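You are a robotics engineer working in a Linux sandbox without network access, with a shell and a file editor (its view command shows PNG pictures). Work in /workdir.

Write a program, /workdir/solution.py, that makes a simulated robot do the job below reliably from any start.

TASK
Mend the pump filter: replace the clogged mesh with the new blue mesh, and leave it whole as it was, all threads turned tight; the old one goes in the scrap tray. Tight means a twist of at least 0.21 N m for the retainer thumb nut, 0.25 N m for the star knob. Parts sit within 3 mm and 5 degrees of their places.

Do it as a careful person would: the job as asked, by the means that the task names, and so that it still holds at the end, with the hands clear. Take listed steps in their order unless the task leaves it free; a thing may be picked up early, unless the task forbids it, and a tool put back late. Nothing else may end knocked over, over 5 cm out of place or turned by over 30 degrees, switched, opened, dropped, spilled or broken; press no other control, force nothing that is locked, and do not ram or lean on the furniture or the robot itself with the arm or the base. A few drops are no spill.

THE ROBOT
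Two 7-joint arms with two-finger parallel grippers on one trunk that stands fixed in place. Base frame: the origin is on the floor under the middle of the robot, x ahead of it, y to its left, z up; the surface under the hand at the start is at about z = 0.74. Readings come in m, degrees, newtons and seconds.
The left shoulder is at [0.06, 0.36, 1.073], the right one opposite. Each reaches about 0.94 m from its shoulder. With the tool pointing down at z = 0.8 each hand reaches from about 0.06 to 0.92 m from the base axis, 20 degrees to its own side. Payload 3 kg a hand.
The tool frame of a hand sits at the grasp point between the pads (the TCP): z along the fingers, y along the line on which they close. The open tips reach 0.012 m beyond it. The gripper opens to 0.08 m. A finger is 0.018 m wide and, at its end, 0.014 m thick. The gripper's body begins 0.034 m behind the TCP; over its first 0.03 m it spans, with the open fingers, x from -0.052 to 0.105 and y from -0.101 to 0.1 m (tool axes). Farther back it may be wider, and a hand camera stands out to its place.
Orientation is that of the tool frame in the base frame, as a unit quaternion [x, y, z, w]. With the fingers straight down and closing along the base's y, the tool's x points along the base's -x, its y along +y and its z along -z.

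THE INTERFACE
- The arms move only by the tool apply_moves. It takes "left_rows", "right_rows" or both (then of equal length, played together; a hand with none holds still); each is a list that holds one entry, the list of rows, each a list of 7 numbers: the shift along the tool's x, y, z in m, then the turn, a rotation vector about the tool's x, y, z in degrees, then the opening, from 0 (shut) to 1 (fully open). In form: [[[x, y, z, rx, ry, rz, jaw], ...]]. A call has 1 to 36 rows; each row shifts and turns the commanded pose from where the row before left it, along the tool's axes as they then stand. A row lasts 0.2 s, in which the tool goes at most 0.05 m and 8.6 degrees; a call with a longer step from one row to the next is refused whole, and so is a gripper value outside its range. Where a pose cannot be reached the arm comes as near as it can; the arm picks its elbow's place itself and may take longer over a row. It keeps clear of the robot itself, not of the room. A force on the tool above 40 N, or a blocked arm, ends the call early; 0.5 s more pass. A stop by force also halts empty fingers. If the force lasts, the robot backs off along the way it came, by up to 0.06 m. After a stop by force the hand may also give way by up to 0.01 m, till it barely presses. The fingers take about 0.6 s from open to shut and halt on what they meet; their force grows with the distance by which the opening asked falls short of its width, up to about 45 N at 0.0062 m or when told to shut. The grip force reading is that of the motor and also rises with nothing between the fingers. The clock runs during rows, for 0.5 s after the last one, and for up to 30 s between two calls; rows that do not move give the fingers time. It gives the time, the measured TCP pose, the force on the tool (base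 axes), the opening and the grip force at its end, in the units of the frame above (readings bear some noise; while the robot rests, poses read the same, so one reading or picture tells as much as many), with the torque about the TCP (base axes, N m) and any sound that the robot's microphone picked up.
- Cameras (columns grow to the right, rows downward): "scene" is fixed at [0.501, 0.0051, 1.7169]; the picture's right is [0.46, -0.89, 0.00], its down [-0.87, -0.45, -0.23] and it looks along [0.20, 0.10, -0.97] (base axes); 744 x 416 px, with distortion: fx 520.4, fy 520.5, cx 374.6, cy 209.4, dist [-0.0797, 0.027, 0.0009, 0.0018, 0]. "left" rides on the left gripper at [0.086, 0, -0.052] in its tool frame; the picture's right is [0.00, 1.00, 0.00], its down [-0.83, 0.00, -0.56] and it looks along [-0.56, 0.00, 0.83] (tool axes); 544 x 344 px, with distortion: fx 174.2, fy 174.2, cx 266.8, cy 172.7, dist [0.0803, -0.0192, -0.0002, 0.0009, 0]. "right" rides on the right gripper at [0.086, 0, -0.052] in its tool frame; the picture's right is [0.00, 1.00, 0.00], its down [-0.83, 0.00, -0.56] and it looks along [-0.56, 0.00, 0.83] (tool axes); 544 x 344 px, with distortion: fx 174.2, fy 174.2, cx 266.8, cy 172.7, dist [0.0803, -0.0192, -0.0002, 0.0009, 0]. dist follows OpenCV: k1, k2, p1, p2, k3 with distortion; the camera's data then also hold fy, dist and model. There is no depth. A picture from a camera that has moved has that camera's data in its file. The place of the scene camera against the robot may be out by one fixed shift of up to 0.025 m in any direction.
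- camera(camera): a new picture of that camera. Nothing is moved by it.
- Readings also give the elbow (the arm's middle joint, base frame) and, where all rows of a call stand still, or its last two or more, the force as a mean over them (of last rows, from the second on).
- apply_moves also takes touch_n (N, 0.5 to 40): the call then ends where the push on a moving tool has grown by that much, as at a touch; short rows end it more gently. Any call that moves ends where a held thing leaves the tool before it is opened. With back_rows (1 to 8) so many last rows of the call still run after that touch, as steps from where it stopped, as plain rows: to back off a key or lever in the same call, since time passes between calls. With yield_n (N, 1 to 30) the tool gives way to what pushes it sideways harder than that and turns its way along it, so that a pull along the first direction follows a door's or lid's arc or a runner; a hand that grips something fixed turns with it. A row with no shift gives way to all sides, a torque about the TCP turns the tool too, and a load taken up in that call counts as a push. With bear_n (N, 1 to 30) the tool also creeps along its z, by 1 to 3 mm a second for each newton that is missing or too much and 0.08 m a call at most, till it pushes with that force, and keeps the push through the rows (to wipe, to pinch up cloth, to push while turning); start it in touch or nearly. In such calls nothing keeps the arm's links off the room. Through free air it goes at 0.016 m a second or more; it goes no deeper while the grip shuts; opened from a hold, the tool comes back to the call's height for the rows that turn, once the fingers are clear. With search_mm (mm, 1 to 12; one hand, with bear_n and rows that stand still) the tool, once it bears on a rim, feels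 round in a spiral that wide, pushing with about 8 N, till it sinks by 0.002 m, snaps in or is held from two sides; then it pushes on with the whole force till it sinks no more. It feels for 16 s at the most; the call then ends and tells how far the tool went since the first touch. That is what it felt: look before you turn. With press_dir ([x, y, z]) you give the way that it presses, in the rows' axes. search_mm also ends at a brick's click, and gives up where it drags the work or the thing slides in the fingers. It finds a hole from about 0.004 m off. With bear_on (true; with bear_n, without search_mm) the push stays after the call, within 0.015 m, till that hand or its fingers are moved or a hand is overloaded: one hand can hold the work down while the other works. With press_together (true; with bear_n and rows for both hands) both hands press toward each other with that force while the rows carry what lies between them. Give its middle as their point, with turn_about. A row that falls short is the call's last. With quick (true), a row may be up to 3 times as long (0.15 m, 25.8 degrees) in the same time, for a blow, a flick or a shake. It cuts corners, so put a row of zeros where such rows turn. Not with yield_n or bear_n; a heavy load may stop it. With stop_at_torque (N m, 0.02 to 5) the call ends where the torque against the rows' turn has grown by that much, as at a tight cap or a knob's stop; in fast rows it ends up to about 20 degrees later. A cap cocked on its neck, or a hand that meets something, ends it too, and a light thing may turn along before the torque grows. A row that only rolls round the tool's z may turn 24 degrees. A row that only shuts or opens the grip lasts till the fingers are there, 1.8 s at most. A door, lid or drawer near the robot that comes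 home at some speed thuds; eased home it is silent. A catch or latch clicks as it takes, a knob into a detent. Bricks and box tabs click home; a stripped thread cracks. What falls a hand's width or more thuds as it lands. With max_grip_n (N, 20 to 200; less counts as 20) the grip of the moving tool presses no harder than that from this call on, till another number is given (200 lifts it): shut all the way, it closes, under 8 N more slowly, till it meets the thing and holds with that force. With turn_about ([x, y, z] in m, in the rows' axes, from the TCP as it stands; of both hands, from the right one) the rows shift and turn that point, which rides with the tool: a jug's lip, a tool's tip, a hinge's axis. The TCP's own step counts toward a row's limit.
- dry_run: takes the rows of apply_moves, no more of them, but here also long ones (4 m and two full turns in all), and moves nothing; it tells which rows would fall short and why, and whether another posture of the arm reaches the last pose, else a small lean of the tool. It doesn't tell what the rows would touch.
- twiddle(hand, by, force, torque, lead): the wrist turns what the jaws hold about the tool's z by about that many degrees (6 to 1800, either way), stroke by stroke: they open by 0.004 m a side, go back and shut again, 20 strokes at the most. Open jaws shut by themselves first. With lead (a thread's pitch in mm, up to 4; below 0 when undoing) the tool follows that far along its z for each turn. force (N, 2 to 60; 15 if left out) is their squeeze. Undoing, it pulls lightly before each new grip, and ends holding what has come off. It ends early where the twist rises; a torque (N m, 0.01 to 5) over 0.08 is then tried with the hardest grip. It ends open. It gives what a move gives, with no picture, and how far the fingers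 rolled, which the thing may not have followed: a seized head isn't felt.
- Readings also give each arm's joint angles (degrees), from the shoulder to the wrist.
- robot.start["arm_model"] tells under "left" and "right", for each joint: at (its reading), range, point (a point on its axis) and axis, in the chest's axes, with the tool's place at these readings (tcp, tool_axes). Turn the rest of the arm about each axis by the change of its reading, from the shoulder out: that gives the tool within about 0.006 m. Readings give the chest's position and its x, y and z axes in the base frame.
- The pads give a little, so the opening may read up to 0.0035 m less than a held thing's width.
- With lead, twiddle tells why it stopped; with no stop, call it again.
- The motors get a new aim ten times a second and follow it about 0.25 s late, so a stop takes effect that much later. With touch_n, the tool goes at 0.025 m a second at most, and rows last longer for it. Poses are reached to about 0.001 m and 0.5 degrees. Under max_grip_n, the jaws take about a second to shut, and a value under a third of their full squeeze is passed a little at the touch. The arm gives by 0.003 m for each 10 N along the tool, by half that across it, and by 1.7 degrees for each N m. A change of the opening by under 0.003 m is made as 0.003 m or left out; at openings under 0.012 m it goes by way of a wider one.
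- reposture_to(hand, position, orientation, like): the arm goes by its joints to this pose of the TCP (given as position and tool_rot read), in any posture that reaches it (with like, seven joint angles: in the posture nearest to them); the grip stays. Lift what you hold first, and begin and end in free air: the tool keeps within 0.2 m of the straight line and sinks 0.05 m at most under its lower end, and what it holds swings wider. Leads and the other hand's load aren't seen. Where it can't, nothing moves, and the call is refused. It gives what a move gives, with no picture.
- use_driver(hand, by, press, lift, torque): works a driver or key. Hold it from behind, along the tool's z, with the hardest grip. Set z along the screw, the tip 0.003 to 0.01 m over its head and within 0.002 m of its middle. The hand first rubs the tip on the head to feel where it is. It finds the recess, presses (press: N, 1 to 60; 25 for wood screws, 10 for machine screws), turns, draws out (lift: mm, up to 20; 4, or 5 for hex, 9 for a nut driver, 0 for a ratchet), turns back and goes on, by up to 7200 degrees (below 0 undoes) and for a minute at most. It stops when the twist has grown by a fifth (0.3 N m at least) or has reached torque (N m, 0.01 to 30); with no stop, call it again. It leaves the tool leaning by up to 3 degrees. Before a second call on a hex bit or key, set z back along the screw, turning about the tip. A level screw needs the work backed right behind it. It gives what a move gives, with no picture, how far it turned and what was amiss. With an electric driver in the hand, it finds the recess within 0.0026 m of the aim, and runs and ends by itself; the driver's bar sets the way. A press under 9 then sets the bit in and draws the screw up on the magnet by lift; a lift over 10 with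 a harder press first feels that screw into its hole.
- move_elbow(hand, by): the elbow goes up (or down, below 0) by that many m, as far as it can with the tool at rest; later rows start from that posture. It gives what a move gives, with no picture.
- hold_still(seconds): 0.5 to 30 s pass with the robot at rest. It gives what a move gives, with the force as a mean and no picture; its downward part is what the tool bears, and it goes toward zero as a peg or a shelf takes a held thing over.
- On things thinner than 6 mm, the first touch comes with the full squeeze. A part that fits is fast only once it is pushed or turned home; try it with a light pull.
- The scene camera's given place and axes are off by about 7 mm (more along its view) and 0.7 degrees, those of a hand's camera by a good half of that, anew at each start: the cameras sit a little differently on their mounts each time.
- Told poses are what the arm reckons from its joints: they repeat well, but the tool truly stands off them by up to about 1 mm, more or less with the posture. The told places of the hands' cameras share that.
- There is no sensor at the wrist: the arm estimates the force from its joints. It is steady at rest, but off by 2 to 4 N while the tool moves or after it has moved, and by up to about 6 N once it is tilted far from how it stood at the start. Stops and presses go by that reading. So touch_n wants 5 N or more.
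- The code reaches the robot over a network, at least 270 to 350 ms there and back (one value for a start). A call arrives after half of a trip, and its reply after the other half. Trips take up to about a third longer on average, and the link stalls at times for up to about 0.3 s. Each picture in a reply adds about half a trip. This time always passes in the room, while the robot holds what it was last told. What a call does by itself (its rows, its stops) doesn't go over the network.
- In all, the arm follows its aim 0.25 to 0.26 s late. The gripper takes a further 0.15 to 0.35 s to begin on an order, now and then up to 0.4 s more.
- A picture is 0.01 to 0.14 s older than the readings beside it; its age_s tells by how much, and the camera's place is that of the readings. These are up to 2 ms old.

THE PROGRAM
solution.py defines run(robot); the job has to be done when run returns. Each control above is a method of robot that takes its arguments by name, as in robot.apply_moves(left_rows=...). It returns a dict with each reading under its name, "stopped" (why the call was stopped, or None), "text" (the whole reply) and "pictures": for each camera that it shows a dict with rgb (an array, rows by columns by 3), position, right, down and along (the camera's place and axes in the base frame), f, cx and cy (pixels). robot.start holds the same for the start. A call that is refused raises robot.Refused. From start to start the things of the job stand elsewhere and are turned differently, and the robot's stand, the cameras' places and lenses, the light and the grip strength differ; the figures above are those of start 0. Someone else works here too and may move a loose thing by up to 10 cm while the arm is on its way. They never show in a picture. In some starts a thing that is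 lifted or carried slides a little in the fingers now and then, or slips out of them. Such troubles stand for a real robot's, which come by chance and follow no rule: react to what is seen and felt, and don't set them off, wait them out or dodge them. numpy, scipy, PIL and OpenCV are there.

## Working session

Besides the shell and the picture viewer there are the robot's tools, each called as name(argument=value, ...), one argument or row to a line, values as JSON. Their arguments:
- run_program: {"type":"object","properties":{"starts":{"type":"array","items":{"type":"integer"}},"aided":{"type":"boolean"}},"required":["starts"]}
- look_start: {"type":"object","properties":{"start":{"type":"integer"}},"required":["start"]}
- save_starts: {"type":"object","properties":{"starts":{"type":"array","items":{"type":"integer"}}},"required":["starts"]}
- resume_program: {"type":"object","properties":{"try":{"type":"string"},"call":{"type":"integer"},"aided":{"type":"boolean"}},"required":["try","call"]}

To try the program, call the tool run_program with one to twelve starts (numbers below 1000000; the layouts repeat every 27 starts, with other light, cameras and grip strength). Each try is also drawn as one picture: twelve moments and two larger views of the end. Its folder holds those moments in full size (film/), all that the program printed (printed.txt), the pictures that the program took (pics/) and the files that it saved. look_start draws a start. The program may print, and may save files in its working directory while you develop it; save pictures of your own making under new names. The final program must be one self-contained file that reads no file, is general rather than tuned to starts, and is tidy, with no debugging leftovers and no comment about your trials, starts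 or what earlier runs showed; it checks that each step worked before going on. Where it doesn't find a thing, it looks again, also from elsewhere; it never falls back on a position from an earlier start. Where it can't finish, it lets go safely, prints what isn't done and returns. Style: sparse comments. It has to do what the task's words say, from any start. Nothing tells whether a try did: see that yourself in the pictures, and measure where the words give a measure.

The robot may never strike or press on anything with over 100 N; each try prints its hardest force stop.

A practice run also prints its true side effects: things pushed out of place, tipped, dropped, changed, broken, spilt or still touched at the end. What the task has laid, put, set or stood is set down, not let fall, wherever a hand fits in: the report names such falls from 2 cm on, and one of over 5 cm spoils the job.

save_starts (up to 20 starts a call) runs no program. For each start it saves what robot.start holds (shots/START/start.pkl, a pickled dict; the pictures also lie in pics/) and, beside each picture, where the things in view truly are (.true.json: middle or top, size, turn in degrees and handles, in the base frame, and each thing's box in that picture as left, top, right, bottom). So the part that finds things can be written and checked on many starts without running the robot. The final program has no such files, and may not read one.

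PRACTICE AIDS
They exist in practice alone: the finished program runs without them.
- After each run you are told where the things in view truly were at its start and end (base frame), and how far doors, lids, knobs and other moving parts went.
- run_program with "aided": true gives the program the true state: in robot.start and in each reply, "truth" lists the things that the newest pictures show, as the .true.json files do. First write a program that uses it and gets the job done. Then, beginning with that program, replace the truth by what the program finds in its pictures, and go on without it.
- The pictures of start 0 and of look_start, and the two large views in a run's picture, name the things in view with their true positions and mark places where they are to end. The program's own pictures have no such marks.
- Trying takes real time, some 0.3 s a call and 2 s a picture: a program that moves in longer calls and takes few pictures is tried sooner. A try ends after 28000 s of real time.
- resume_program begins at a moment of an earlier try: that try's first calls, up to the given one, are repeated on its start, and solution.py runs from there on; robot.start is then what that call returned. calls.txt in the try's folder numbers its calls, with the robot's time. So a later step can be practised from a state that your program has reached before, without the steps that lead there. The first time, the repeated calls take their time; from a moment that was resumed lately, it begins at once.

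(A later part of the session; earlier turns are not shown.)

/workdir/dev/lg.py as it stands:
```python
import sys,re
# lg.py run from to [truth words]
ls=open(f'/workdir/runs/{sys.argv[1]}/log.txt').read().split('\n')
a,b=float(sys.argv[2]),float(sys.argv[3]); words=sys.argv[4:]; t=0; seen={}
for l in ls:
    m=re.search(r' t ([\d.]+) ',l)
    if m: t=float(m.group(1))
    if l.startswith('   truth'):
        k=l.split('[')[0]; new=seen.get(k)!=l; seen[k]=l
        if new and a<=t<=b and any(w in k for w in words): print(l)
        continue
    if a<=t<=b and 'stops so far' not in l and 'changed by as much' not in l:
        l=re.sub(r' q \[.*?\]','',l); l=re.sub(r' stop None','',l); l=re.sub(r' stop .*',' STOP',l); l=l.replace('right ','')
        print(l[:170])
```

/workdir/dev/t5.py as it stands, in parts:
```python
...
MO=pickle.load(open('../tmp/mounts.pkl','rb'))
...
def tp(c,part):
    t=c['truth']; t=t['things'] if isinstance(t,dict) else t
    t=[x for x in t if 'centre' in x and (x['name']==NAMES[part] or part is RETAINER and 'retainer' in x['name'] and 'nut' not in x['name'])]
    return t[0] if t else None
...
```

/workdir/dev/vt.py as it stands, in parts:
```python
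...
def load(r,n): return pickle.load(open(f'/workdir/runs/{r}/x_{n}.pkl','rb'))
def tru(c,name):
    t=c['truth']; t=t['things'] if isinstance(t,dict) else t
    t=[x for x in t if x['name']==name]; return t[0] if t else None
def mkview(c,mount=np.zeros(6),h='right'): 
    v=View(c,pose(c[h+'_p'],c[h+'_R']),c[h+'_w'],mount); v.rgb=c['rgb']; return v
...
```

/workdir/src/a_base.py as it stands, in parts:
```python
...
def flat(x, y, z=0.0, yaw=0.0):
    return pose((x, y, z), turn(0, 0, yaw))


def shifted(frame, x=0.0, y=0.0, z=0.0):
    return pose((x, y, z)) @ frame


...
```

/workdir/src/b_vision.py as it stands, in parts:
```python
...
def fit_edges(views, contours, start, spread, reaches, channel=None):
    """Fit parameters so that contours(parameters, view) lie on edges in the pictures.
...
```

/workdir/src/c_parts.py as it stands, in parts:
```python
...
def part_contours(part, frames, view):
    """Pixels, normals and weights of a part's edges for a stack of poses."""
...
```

View /workdir/tmp/m1.png

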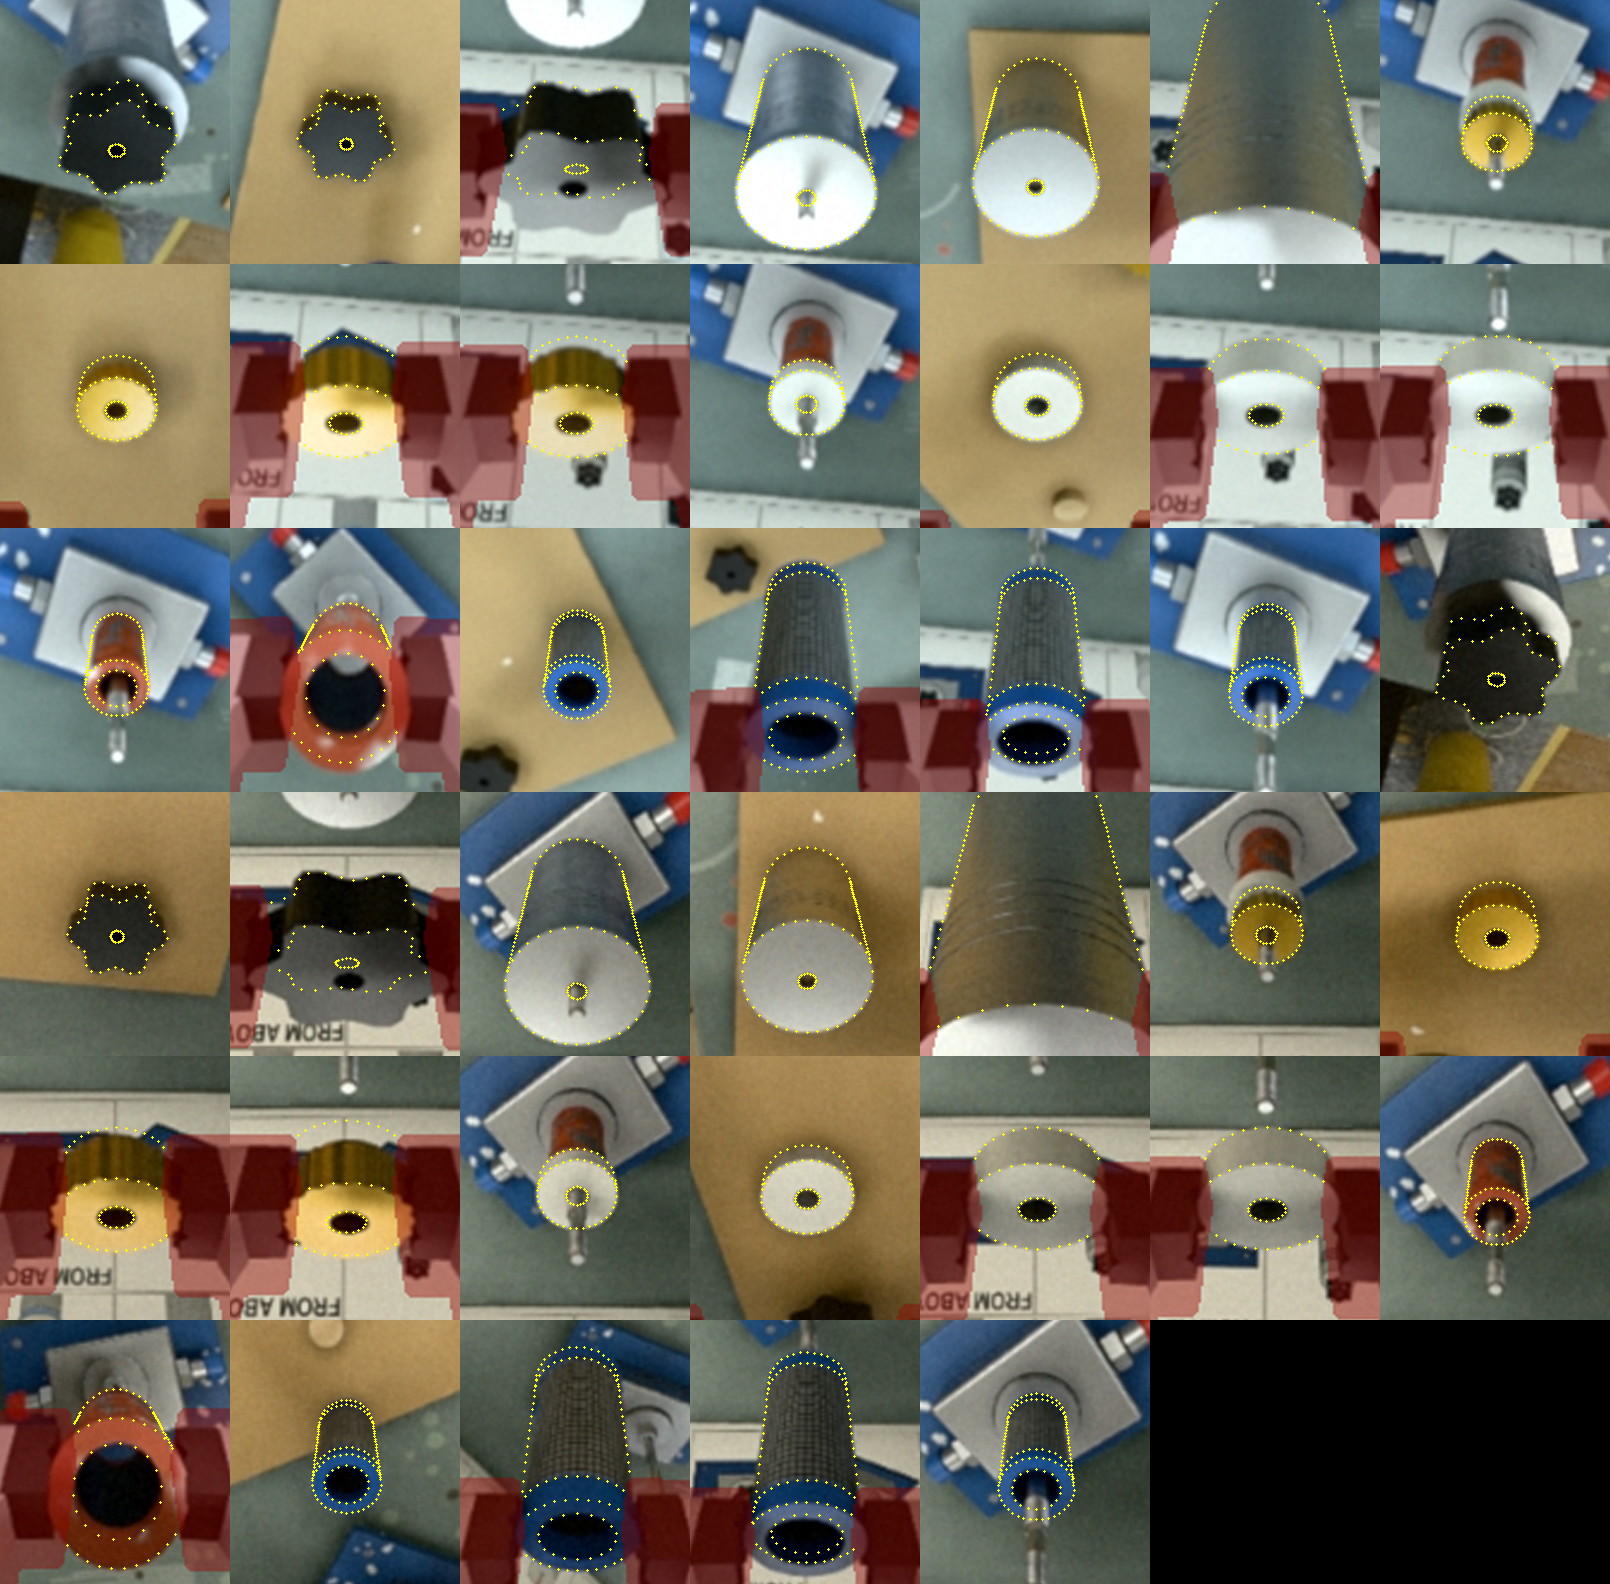

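```bash
cd /workdir/dev; cat > t6.py <<'E'
import vt
from vt import *
from t5 import tp, MO
import dataclasses
runs=('006_start0','006_start17','006_start26','006_start4')
for part,ns,base in ((KNOB,'cal1 cal3 knob_free knob_down knob_parked1 knob_parked2 knob_off',.012),(NUT,'nut_on nut_again nut_off nut_down nut_parked1 nut_parked2',.011),(RETAINER,'ret_on ret_again ret_off ret_down ret_parked1 ret_parked2',.010),(NEW_MESH,'blue1 blue2 blue3 blue_held blue_in',.058),(BOWL,'bowl_parked1 bowl_parked2 bowl_on bowl_off',.099)):
    items=[]
    for r in runs:
        c=load(r,'cal1'); t=tru(c,'pump filter block')
        for n in ns.split():
            c=load(r,n); t=tp(c,part)
            if t is None or t['tilt']>3: continue
            v=mkview(c,MO[r]); f=flat(*t['centre'][:2],np.mean(t['foot_top_z']),t['yaw']); items.append((v,shifted(f,-.001),n))
    x0=[part.radius,part.bore,base,.005,.006]+[0]*(4*len(items)); sp=[.0005,.0005,.002,.001,.001]+[.001,.001,.0005,3*(part is KNOB)]*len(items)
    ix={v:i for i,(v,f,n) in enumerate(items)}; cache={}
    def contours(x,v):
        i=ix[v]; y=x[5+4*i:9+4*i]; key=(v,tuple(x[:5]),tuple(y))
        if key not in cache:
            top=part.length/2
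            vt.LOBE_DEPTH=x[3]
            vt.rings=lambda p:[(x[0],top,1,True),(x[1],top,1,False),(x[0],top-x[2],-1,True)]+([(x[0],e*(top-x[4]),0,True) for e in (-1,1)] if part is NEW_MESH else [])
            cache[key]=[a[0] for a in vt.part_contours(part,(shifted(items[i][1],*y[:3])@flat(0,0,0,y[3]))[None],v)]
        return cache[key]
    x,sh=fit_edges([i[0] for i in items],contours,x0,sp,(4,3,2,1.5,1.5))
    print(part.name,len(items),'%.2f'%sh,'r, bore, side, lobe, ring',x[:5]*1000,'mean dz %.2f'%(1000*x[7::4].mean()))
E
python3 t6.py; python3 - <<'E'
import cv2,numpy as np
ims=[]
for f,c in (('006_start0/x_nut_free.png',(225,195,90,90)),('006_start17/x_nut_low.png',(225,195,90,90)),('006_start17/x_bare1.png',(215,150,110,110)),('006_start17/x_nut_turn2.png',(225,195,90,90))):
    im=cv2.imread('../runs/'+f)[c[1]:c[1]+c[3],c[0]:c[0]+c[2]]; ims.append(cv2.resize(im,(400,400),interpolation=cv2.INTER_CUBIC))
cv2.imwrite('../tmp/m1.png',np.hstack(ims))
E
```

```text
star knob 28 0.85 r, bore, side, lobe, ring [20.47  2.72 12.33  4.45  6.  ] mean dz -0.02
thumb nut 24 0.86 r, bore, side, lobe, ring [13.62  3.61  9.49  5.    6.  ] mean dz -0.02
retainer 24 0.92 r, bore, side, lobe, ring [16.32  3.76  9.62  5.    6.  ] mean dz 0.08
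blue mesh 10 0.73 r, bore, side, lobe, ring [13.99  8.4  57.04  5.    5.52] mean dz -0.11
bowl 14 0.88 r, bore, side, lobe, ring [26.32  2.77 98.45  5.    6.  ] mean dz -0.14
```

View /workdir/tmp/m1.png

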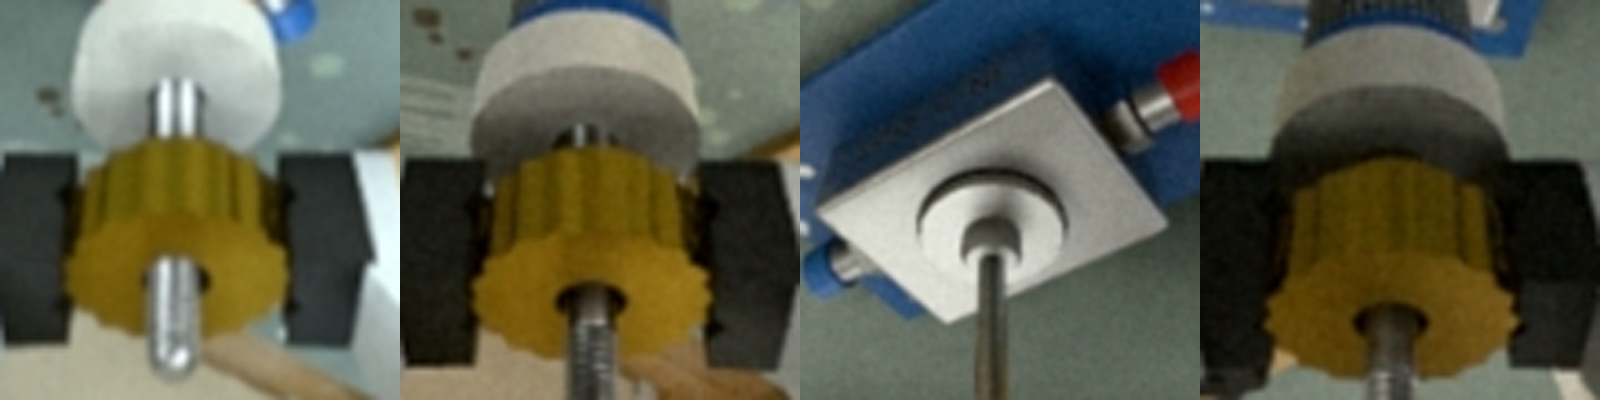

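```bash
cd /workdir; df -h . | tail -1; du -sh runs; ls runs/006_start0/pics | head -8; cat runs/006_start0/pics/$(ls runs/006_start0/pics | grep json | grep -v true | sed -n 5p); echo; head -12 runs/006_start0/calls.txt | cut -c1-200; grep -h ">>" runs/00[5-7]*/log.txt | sed 's/[-0-9.]\+/N/g' | sort | uniq -c | sort -rn | cut -c1-330 | head -40
```

```text
/dev/vda        252G  1.9G   80G   3% /
399M	runs
000_left.json
000_left.png
000_right.json
000_right.png
000_scene.json
000_scene.png
002_right.json
002_right.png
{"position": [0.6026, -0.1744, 1.0515], "right": [0.001, 1.0, -0.0016], "down": [0.8271, 0.0, 0.5621], "along": [0.5621, -0.0019, -0.8271], "f": 174.2, "cx": 266.8, "cy": 172.7, "fy": 174.2, "dist": [0.0803, -0.0192, -0.0002, 0.0009, 0], "model": "radial", "age_s": 0.022}
1 1.3 s apply_moves
2 1.8 s camera
3 3.7 s apply_moves
4 5.8 s apply_moves
5 6.2 s camera
6 9.1 s apply_moves
7 10.8 s apply_moves
8 11.2 s camera
9 13.1 s apply_moves
10 14.3 s apply_moves
11 14.6 s camera
12 16.5 s apply_moves
    163    >> stops so far: N, the hardest at N N
     56    >> stopped in row N (right hand): the force on the tool changed by as much as was asked; the commanded pose now lies on the row's line, as far along as the tool got
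     12    >> stopped in row N (right hand): the torque grew by the amount asked; the commanded pose is now the measured one
      5    >> stopped in row N (right hand): the force on the tool passed its limit at N N (the readings are from after the stop); the commanded pose is now the measured one
      5    >> right hand out of reach, approached as far as the arm can: row N (row N: the arm is stretched; short by N m and N degrees)
      3    >> strokes: N
      3    >> stopped: the twist at the wrist rose to the torque asked for
      3    >> fingers rolled: N
      1    >> stopped in row N (right hand): the held thing left the tool; the commanded pose is now the measured one
      1    >> heard: thud
```

```bash
cd /workdir; grep -B1 -h "out of reach" runs/00[5-7]*/log.txt | cut -c1-260 | head -24; python3 dev/lg.py 005_start10 0 30 knob | head -20;  grep -h -B1 -A3 "twiddle" runs/007_start0/log.txt | cut -c1-250 | head -12
```

```text
[624] move right t 357.0 p [ 0.8504 -0.2266  0.9501] rot [0.  0.2 0. ] F [-1.1, -0.7, 1.2] T [-0.05, -0.33, -0.12] w 0.08 g 0.0 q [8.5, 68.8, 3.8, 26.5, -3.6, 85.0, 10.2] stop None
   >> right hand out of reach, approached as far as the arm can: row 6 (row 6: the arm is stretched; short by 0.004 m and 0.0 degrees)
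--
[625] move right t 358.0 p [ 0.8507 -0.227   0.9494] rot [0.  0.2 0. ] F [0.4, -0.1, 3.7] T [-0.09, -0.09, -0.09] w 0.08 g 0.2 q [8.5, 68.8, 3.8, 26.7, -3.5, 84.8, 10.2] stop None
   >> right hand out of reach, approached as far as the arm can: row 1 (row 1: the arm is stretched; short by 0.028 m and 0.0 degrees)
--
[628] move right t 359.6 p [ 0.852  -0.2283  0.9464] rot [0. 0. 0.] F [-0.9, -0.8, 1.5] T [-0.07, -0.08, -0.14] w 0.08 g 0.0 q [8.5, 69.8, 3.8, 25.3, -3.5, 84.9, 10.0] stop None
   >> right hand out of reach, approached as far as the arm can: row 1 (row 1: the arm is stretched; short by 0.027 m and 0.0 degrees)
--
[631] move right t 361.6 p [ 0.8539 -0.2311  0.9368] rot [ 0.  -0.2  0. ] F [0.4, -0.3, 1.9] T [-0.08, -0.05, -0.06] w 0.06 g 0.0 q [8.6, 68.7, 2.0, 28.7, -2.0, 82.5, 9.6] stop None
   >> right hand out of reach, approached as far as the arm can: row 2 (row 2: the arm is stretched; short by 0.011 m and 0.0 degrees)
--
[636] move right t 366.3 p [ 0.854  -0.2309  0.9373] rot [ 0.  -0.2  0. ] F [-0.2, -1.6, 1.6] T [0.01, -0.11, -0.11] w 0.0 g 25.9 q [8.7, 68.8, 2.0, 28.4, -2.0, 82.6, 9.6] stop None
   >> right hand out of reach, approached as far as the arm can: row 1 (row 1: the arm is stretched; short by 0.024 m and 0.0 degrees)Traceback (most recent call last):
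  File "/workdir/dev/lg.py", line 3, in <module>
    ls=open(f'/workdir/runs/{sys.argv[1]}/log.txt').read().split('\n')
       ~~~~^^^^^^^^^^^^^^^^^^^^^^^^^^^^^^^^^^^^^^^^
FileNotFoundError: [Errno 2] No such file or directory: '/workdir/runs/005_start10/log.txt'
```

```bash
cd /workdir; ls; ls src dev; cat src/a_base.py
```

```text
dev
pics
runs
shots
solution.py
src
start0
tmp
dev:
col.py
e1.py
e2.py
e3.py
e4.py
e5.py
explib.py
handview.py
kin.py
lay.py
lg.py
meas.py
mk.sh
mont.py
t1.py
t2.py
t3.py
t4.py
t5.py
t6.py
top.py
vt.py

src:
a_base.py
b_vision.py
c_parts.py
"""Mend the pump filter: strip its stud, swap the mesh, build it up again and tighten the threads.

Lengths are in metres and angles in degrees. A pose is a 4 x 4 matrix in the base frame. A part's
frame lies at its middle, with z along its axis towards its top.
"""
from dataclasses import dataclass

import cv2
import numpy as np
from scipy.spatial.transform import Rotation

TABLE = 0.74
BOARD_TOP = TABLE + 0.008
PLATE_TOP = TABLE + 0.008
BODY_TOP = TABLE + 0.041
STUD_TOP = TABLE + 0.154
TRAY_FLOOR = TABLE + 0.004
TRAY_RIM = TABLE + 0.025
PLATE, BODY, BOARD, TRAY = (0.0803, 0.0553), (0.0417, 0.0337), (0.13, 0.14), (0.075, 0.055)  # half sizes
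UP = np.array([0.0, 0.0, 1.0])


@dataclass(frozen=True)
class Part:
    name: str
    radius: float
    length: float
    bore: float       # radius of the hole in its top
    foot: float       # height of its underside in the built filter
    colour: str
    two_ended: bool   # whether it is the same either way up
    pitch: float = 0.0

    @property
    def seat(self):
        return self.foot + self.length / 2


KNOB = Part("star knob", 0.0205, 0.019, 0.0027, TABLE + 0.140, "black", False, 0.001)
BOWL = Part("bowl", 0.026, 0.099, 0.0035, BODY_TOP, "pale", False)
NUT = Part("thumb nut", 0.0137, 0.014, 0.004, TABLE + 0.115, "brass", True, 0.00125)
RETAINER = Part("retainer", 0.016, 0.010, 0.0043, TABLE + 0.105, "pale", True)
OLD_MESH = Part("clogged mesh", 0.014, 0.058, 0.009, TABLE + 0.047, "rust", True)
NEW_MESH = Part("blue mesh", 0.014, 0.058, 0.009, TABLE + 0.047, "blue", True)
MESHES = (OLD_MESH, NEW_MESH)


def turn(*vector):
    return Rotation.from_rotvec(vector, degrees=True).as_matrix()


def turn_vector(matrix):
    return Rotation.from_matrix(matrix).as_rotvec(degrees=True)


def pose(position=(0, 0, 0), rotation=np.eye(3)):
    matrix = np.eye(4)
    matrix[:3, :3], matrix[:3, 3] = rotation, position
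    return matrix


def flat(x, y, z=0.0, yaw=0.0):
    return pose((x, y, z), turn(0, 0, yaw))


def shifted(frame, x=0.0, y=0.0, z=0.0):
    return pose((x, y, z)) @ frame


def apply(frames, points):
    return points @ np.swapaxes(frames[..., :3, :3], -1, -2) + frames[..., None, :3, 3]


def grid(*axes):
    return np.stack(np.meshgrid(*axes, indexing="ij"), -1).reshape(-1, len(axes))


def span(half, step):
    count = int(round(half / step))
    return np.arange(-count, count + 1) * step


def circle(radius, z, count=24):
    angle = np.arange(count) * 2 * np.pi / count
    return np.stack([radius * np.cos(angle), radius * np.sin(angle), np.full(count, z)], -1)


def drum(radius, low, high):
    return np.vstack([circle(radius, low), circle(radius, high)])


def box(half, low, high):
    return grid((-half[0], half[0]), (-half[1], half[1]), (low, high))


def angle_between(a, b):
    return np.degrees(np.arctan2(np.linalg.norm(np.cross(a, b)), a @ b))


def bearing(vector):
    return np.degrees(np.arctan2(vector[1], vector[0]))


def distance(a, b):
    """Distance between two poses, seen from above."""
    return np.linalg.norm(a[:2, 3] - b[:2, 3])
```

```bash
cd /workdir; cat src/b_vision.py
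```

```text
# ---------------------------------------------------------------- pictures

PLATE_CONTRAST = np.array([-1.2, -0.2, 0.8])  # weights of log red, green and blue


def ramp(value, middle, width):
    return np.clip((value - middle) / width, -1, 1)


class View:
    """A hand camera's picture, with colour and edge maps and the camera's corrected pose."""

    def __init__(self, picture, hand, opening, mount):
        self.hand = hand
        self.told = pose(picture["position"], np.array([picture[k] for k in ("right", "down", "along")]).T)
        self.focal = np.array([picture["f"], picture.get("fy", picture["f"])])
        self.centre = np.array([picture["cx"], picture["cy"]])
        self.lens = np.asarray(picture.get("dist", np.zeros(5)))
        self.mount(mount)

        self.log = np.log(cv2.GaussianBlur(picture["rgb"].astype(np.float32), (0, 0), 0.8) + 25)
        red, green, blue = cv2.split(self.log)
        light = self.log.mean(2)
        greenish = (red < green) & (abs(blue - red) < 0.2) & (light > 4.4)
        light = light - np.median(light[greenish] if greenish.sum() > 2000 else light)
        plain = ramp(abs(blue - red), 0.22, -0.1)
        self.colour = {
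            "blue": ramp(blue - red, 0.27, 0.12),
            "tan": np.minimum(ramp(red - blue, 0.24, 0.1), ramp(red - green, 0.04, 0.05)),
            "brass": np.minimum(ramp(red - blue, 0.68, 0.2), ramp(red - green, 0.36, -0.08)),
            "rust": ramp(red - green, 0.25, 0.12),
            "black": ramp(light, -0.42, -0.25),
            "pale": np.minimum(ramp(light, 0.1, 0.15), plain),
            "grey": np.minimum(ramp(light, 0.1, -0.2), plain),
            "metal": np.minimum(ramp(red - green, -0.04, 0.04), ramp(abs(blue - red), 0.35, -0.1)),
            "table": np.minimum.reduce([ramp(red - green, 0.01, -0.03), ramp(abs(light + 0.15), 0.45, -0.1), plain]),
        }
        dx, dy = (cv2.Sobel(self.log, -1, *order, scale=1 / 8) for order in ((1, 0), (0, 1)))
        xx, xy, yy = (dx * dx).sum(2), (dx * dy).sum(2), (dy * dy).sum(2)
        self.direction = ((xx - yy) + 2j * xy) / (xx + yy + 0.04 ** 2)

        self.clear = np.zeros(light.shape, np.uint8)
        self.clear[3:-3, 3:-3] = 1
        self.hide(apply(hand, grid((0.018, -0.02), span(0.1, 0.02), (-0.034, -0.05))))
        for side in (-1, 1):
            for inner, outer, front, back in ((0.0, 0.014, 0.012, -0.011), (0.009, 0.03, -0.004, -0.034)):
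                across = side * (opening / 2 + np.array([inner, outer]))
                self.hide(apply(hand, grid((-0.009, 0.009), across, (front, back))), margin=2)

    def mount(self, error):
        self.frame = self.told @ pose(error[:3], turn(*error[3:6]))

    def project(self, points):
        local = (points - self.frame[:3, 3]) @ self.frame[:3, :3]
        depth = np.maximum(local[..., 2], 1e-4)
        x, y = local[..., 0] / depth, local[..., 1] / depth
        k1, k2, p1, p2, k3 = self.lens
        r2 = np.minimum(x * x + y * y, 3.6)
        gain = 1 + r2 * (k1 + r2 * (k2 + r2 * k3)) + 2 * (p1 * y + p2 * x)
        return np.stack([x * gain + p2 * r2, y * gain + p1 * r2], -1).clip(-20, 20) * self.focal + self.centre

    def hide(self, points, margin=3, mask=None):
        """Mask the outline of a convex solid."""
        mask = self.clear if mask is None else mask
        hull = cv2.convexHull(self.project(points).round().astype(np.int32))
        cv2.fillConvexPoly(mask, hull, 0)
        cv2.polylines(mask, [hull], True, 0, 2 * margin - 1)
        return mask

    def read(self, image, pixels):
        index = pixels.round().astype(int)
        return image[index[..., 1].clip(0, len(image) - 1), index[..., 0].clip(0, image.shape[1] - 1)]

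    def trace(self, points, tangents):
        """Pixels and unit normals of contour points."""
        pixels = self.project(points)
        along = self.project(points + 1e-4 * tangents) - pixels
        return pixels, along[..., ::-1] * (1, -1) / (np.linalg.norm(along, axis=-1, keepdims=True) + 1e-12)

    def snap(self, pixels, normals, reach, channel):
        """Offset along each normal to the strongest edge near by, and the edge's strength."""
        steps = span(reach + 1, 0.5)
        line = (pixels[:, None] + steps[:, None] * normals[:, None]).astype(np.float32)
        profile = cv2.remap(self.log, line[..., 0], line[..., 1], cv2.INTER_CUBIC)
        slope = profile[:, 2:] - profile[:, :-2]
        strength = np.linalg.norm(slope, axis=2) if channel is None else abs(slope @ channel)
        steps = steps[1:-1]
        peak = (strength[:, 1:-1] >= strength[:, :-2]) & (strength[:, 1:-1] > strength[:, 2:])
        worth = peak * strength[:, 1:-1] * np.exp(-0.5 * (steps[1:-1] / reach) ** 2)
        rows, best = np.arange(len(pixels)), worth.argmax(1) + 1
        before, at, after = (strength[rows, best + k] for k in (-1, 0, 1))
        fine = 0.25 * (after - before) / np.maximum(2 * at - before - after, 1e-6)
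        return steps[best] + fine.clip(-0.5, 0.5), at * peak[rows, best - 1]


def fit_edges(views, contours, start, spread, reaches, channel=None):
    """Fit parameters so that contours(parameters, view) lie on edges in the pictures.

    contours gives pixels, normals and a weight for each point; spread is the uncertainty of start.
    Returns the parameters and the share of the visible contour that lies on an edge.
    """
    start, spread = np.asarray(start, float), np.asarray(spread, float)
    state, share = np.zeros(len(start)), 0.0

    def measure(trial):
        found = [contours(start + trial * spread, view) for view in views]
        return [np.concatenate(column) for column in zip(*found)], found

    for reach in reaches:
        (pixels, normals, weights), found = measure(state)
        snapped = [view.snap(f[0], f[1], reach, channel) for view, f in zip(views, found)]
        offsets, strengths = (np.concatenate(column) for column in zip(*snapped))
        trust = weights * strengths ** 2 / (strengths ** 2 + 0.03 ** 2)
        slopes = np.array([((measure(state + 0.01 * unit)[0][0] - pixels) * normals).sum(1) / 0.01
                           for unit in np.eye(len(start))]).T
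        step = np.zeros(len(start))
        for _ in range(4):
            weighted = slopes.T * (trust / (1 + ((offsets - slopes @ step) / (0.3 * reach)) ** 2))
            step = np.linalg.solve(weighted @ slopes + np.eye(len(start)), weighted @ offsets - state)
        state = state + step
        on_edge = (abs(offsets - slopes @ step) < 0.8) & (strengths > 0.02)
        share = (weights * on_edge).sum() / max(weights.sum(), 20)
    return start + state * spread, share


def find_pattern(views, height, fields, yaws, farthest):
    """Best place and score of a flat pattern of fields (colour, half sizes, shift in x, weight).

    Each field leaves out what the fields before it cover.
    """
    cell = 0.004
    xs, ys = np.arange(0.3, 1.25, cell), np.arange(-0.9, 0.9, cell)
    pixels = [view.project(grid(xs, ys, (height,))) for view in views]
    clear = np.array([view.read(view.clear, p) for view, p in zip(views, pixels)], np.float32)
    clear /= np.maximum(clear.sum(0), 1)
    images = [(clear * [view.read(view.colour[field[0]], p) for view, p in zip(views, pixels)]).sum(0)
              for field in fields]
    side = span(max(np.hypot(half[0] + shift, half[1]) for _, half, shift, _ in fields), cell)
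    best = (None, -np.inf)
    for yaw in yaws:
        local = grid(side, side) @ turn(0, 0, yaw)[:2, :2]
        score, taken = 0.0, np.zeros(len(local), bool)
        for image, (_, half, shift, weight) in zip(images, fields):
            inside = (abs(local - (shift, 0)) < half).all(1) & ~taken
            taken |= inside
            if weight:
                kernel = (inside * weight / inside.sum()).reshape(len(side), -1)
                score += cv2.filter2D(image.reshape(len(xs), -1), -1, kernel, borderType=cv2.BORDER_CONSTANT)
        i, j = np.unravel_index(score[xs < farthest].argmax(), score.shape)
        if score[i, j] > best[1]:
            best = (flat(xs[i], ys[j], 0, yaw), score[i, j])
    return best


def find_fixture(views, name):
    """Place of the block, board or tray: a rectangle of its colour with table all round, or None."""
    colour, height, half, hollow, border, farthest = {
        "block": ("blue", PLATE_TOP, PLATE, (0.05, 0.036), 0.016, 0.93),
        "board": ("tan", BOARD_TOP, BOARD, (0.1, 0.11), 0.02, 1.05),
        "tray": ("tan", (TABLE + TRAY_RIM) / 2, TRAY, (0.04, 0.02), 0.035, 1.05),
    }[name]
    fields = [(colour, hollow, 0, 0), (colour, half, 0, 0.5), ("table", np.add(half, border), 0, 0.5)]
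    place, score = find_pattern(views, height, fields, range(-90, 90, 3), farthest)
    LOG("fixture", name, place[:2, 3], round(bearing(place[:3, 0])), "%.2f" % score)  #DBG
    return place if score > 0.25 else None


# ---------------------------------------------------------------- the filter block

def block_contours(block, view, swell, masks, mark):
    """The outline of the blue plate, the rim of the bright body and the mark: a circle on the stud."""
    eye = apply(np.linalg.inv(block), view.frame[None, :3, 3])[0]
    points, tangents, kinds = [], [], []
    for kind, (half, z) in enumerate(((PLATE, PLATE_TOP), (BODY, BODY_TOP - 0.002))):
        for normal in np.array([(1, 0, 0), (0, 1, 0), (-1, 0, 0), (0, -1, 0)]):
            tangent = np.cross(UP, normal)
            out, along = abs(normal[:2]) @ half, abs(tangent[:2]) @ half
            steps = span(along - 0.006, 0.004)
            drop = swell[2] if kind == 0 and eye @ normal > out else 0.0
            points.append(normal * (out + swell[kind]) + steps[:, None] * tangent + (z - drop) * UP)
            tangents += [tangent] * len(steps)
            kinds += [kind] * len(steps)
    if mark:
        points.append(circle(mark[0] + swell[3], mark[1], 48))
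        tangents += list(np.cross(UP, circle(1, 0, 48)))
        kinds += [2] * 48
    pixels, normals = view.trace(apply(block, np.vstack(points)), np.array(tangents) @ block[:3, :3].T)
    return pixels, normals, np.choose(kinds, [view.read(mask, pixels) for mask in masks]).astype(float)


def block_masks(block, view, column):
    body = view.hide(apply(block, drum(column, BODY_TOP, STUD_TOP + 0.005)), mask=view.clear.copy())
    plate = view.hide(apply(block, box(BODY, PLATE_TOP, BODY_TOP)), mask=body.copy())
    view.hide(apply(block, box((0.076, 0.011), PLATE_TOP + 0.008, BODY_TOP - 0.006)), mask=plate)
    for side in (-1, 1):
        view.hide(apply(block, box((0.008, 0.011), BODY_TOP - 0.02, BODY_TOP) + (side * 0.049, 0, 0)), mask=body)
    return plate, body, view.clear


def fit_block(views, block, column, spread=0.004, mount=None, mark=None):
    """Refine the block's pose and, if one is given, the camera's mount error.

    column is the radius of what stands on the stud. Returns the pose, its score and the mount error.
    """
    size = 7 if mount is None else 13
    values = np.r_[block[:2, 3], bearing(block[:3, 0]), 0, 0, 0.003, 0, np.zeros(6) if mount is None else mount][:size]
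    spreads = np.r_[spread, spread, spread * 700, 0.0005, 0.0005, 0.003, 0.0005, [0.004] * 3, [0.5] * 3][:size]

    def contours(trial, view):
        if mount is not None:
            view.mount(trial[7:])
        return block_contours(flat(*trial[:2], 0, trial[2]), view, trial[3:7], masks[view], mark)

    for reaches in ((7, 5, 4), (3, 2, 1.5)):
        masks = {view: block_masks(block, view, column) for view in views}
        values, share = fit_edges(views, contours, values, spreads, reaches, PLATE_CONTRAST)
        block = flat(*values[:2], 0, values[2])
        for view in views:
            contours(values, view)
    return block, share, values[7:]
```

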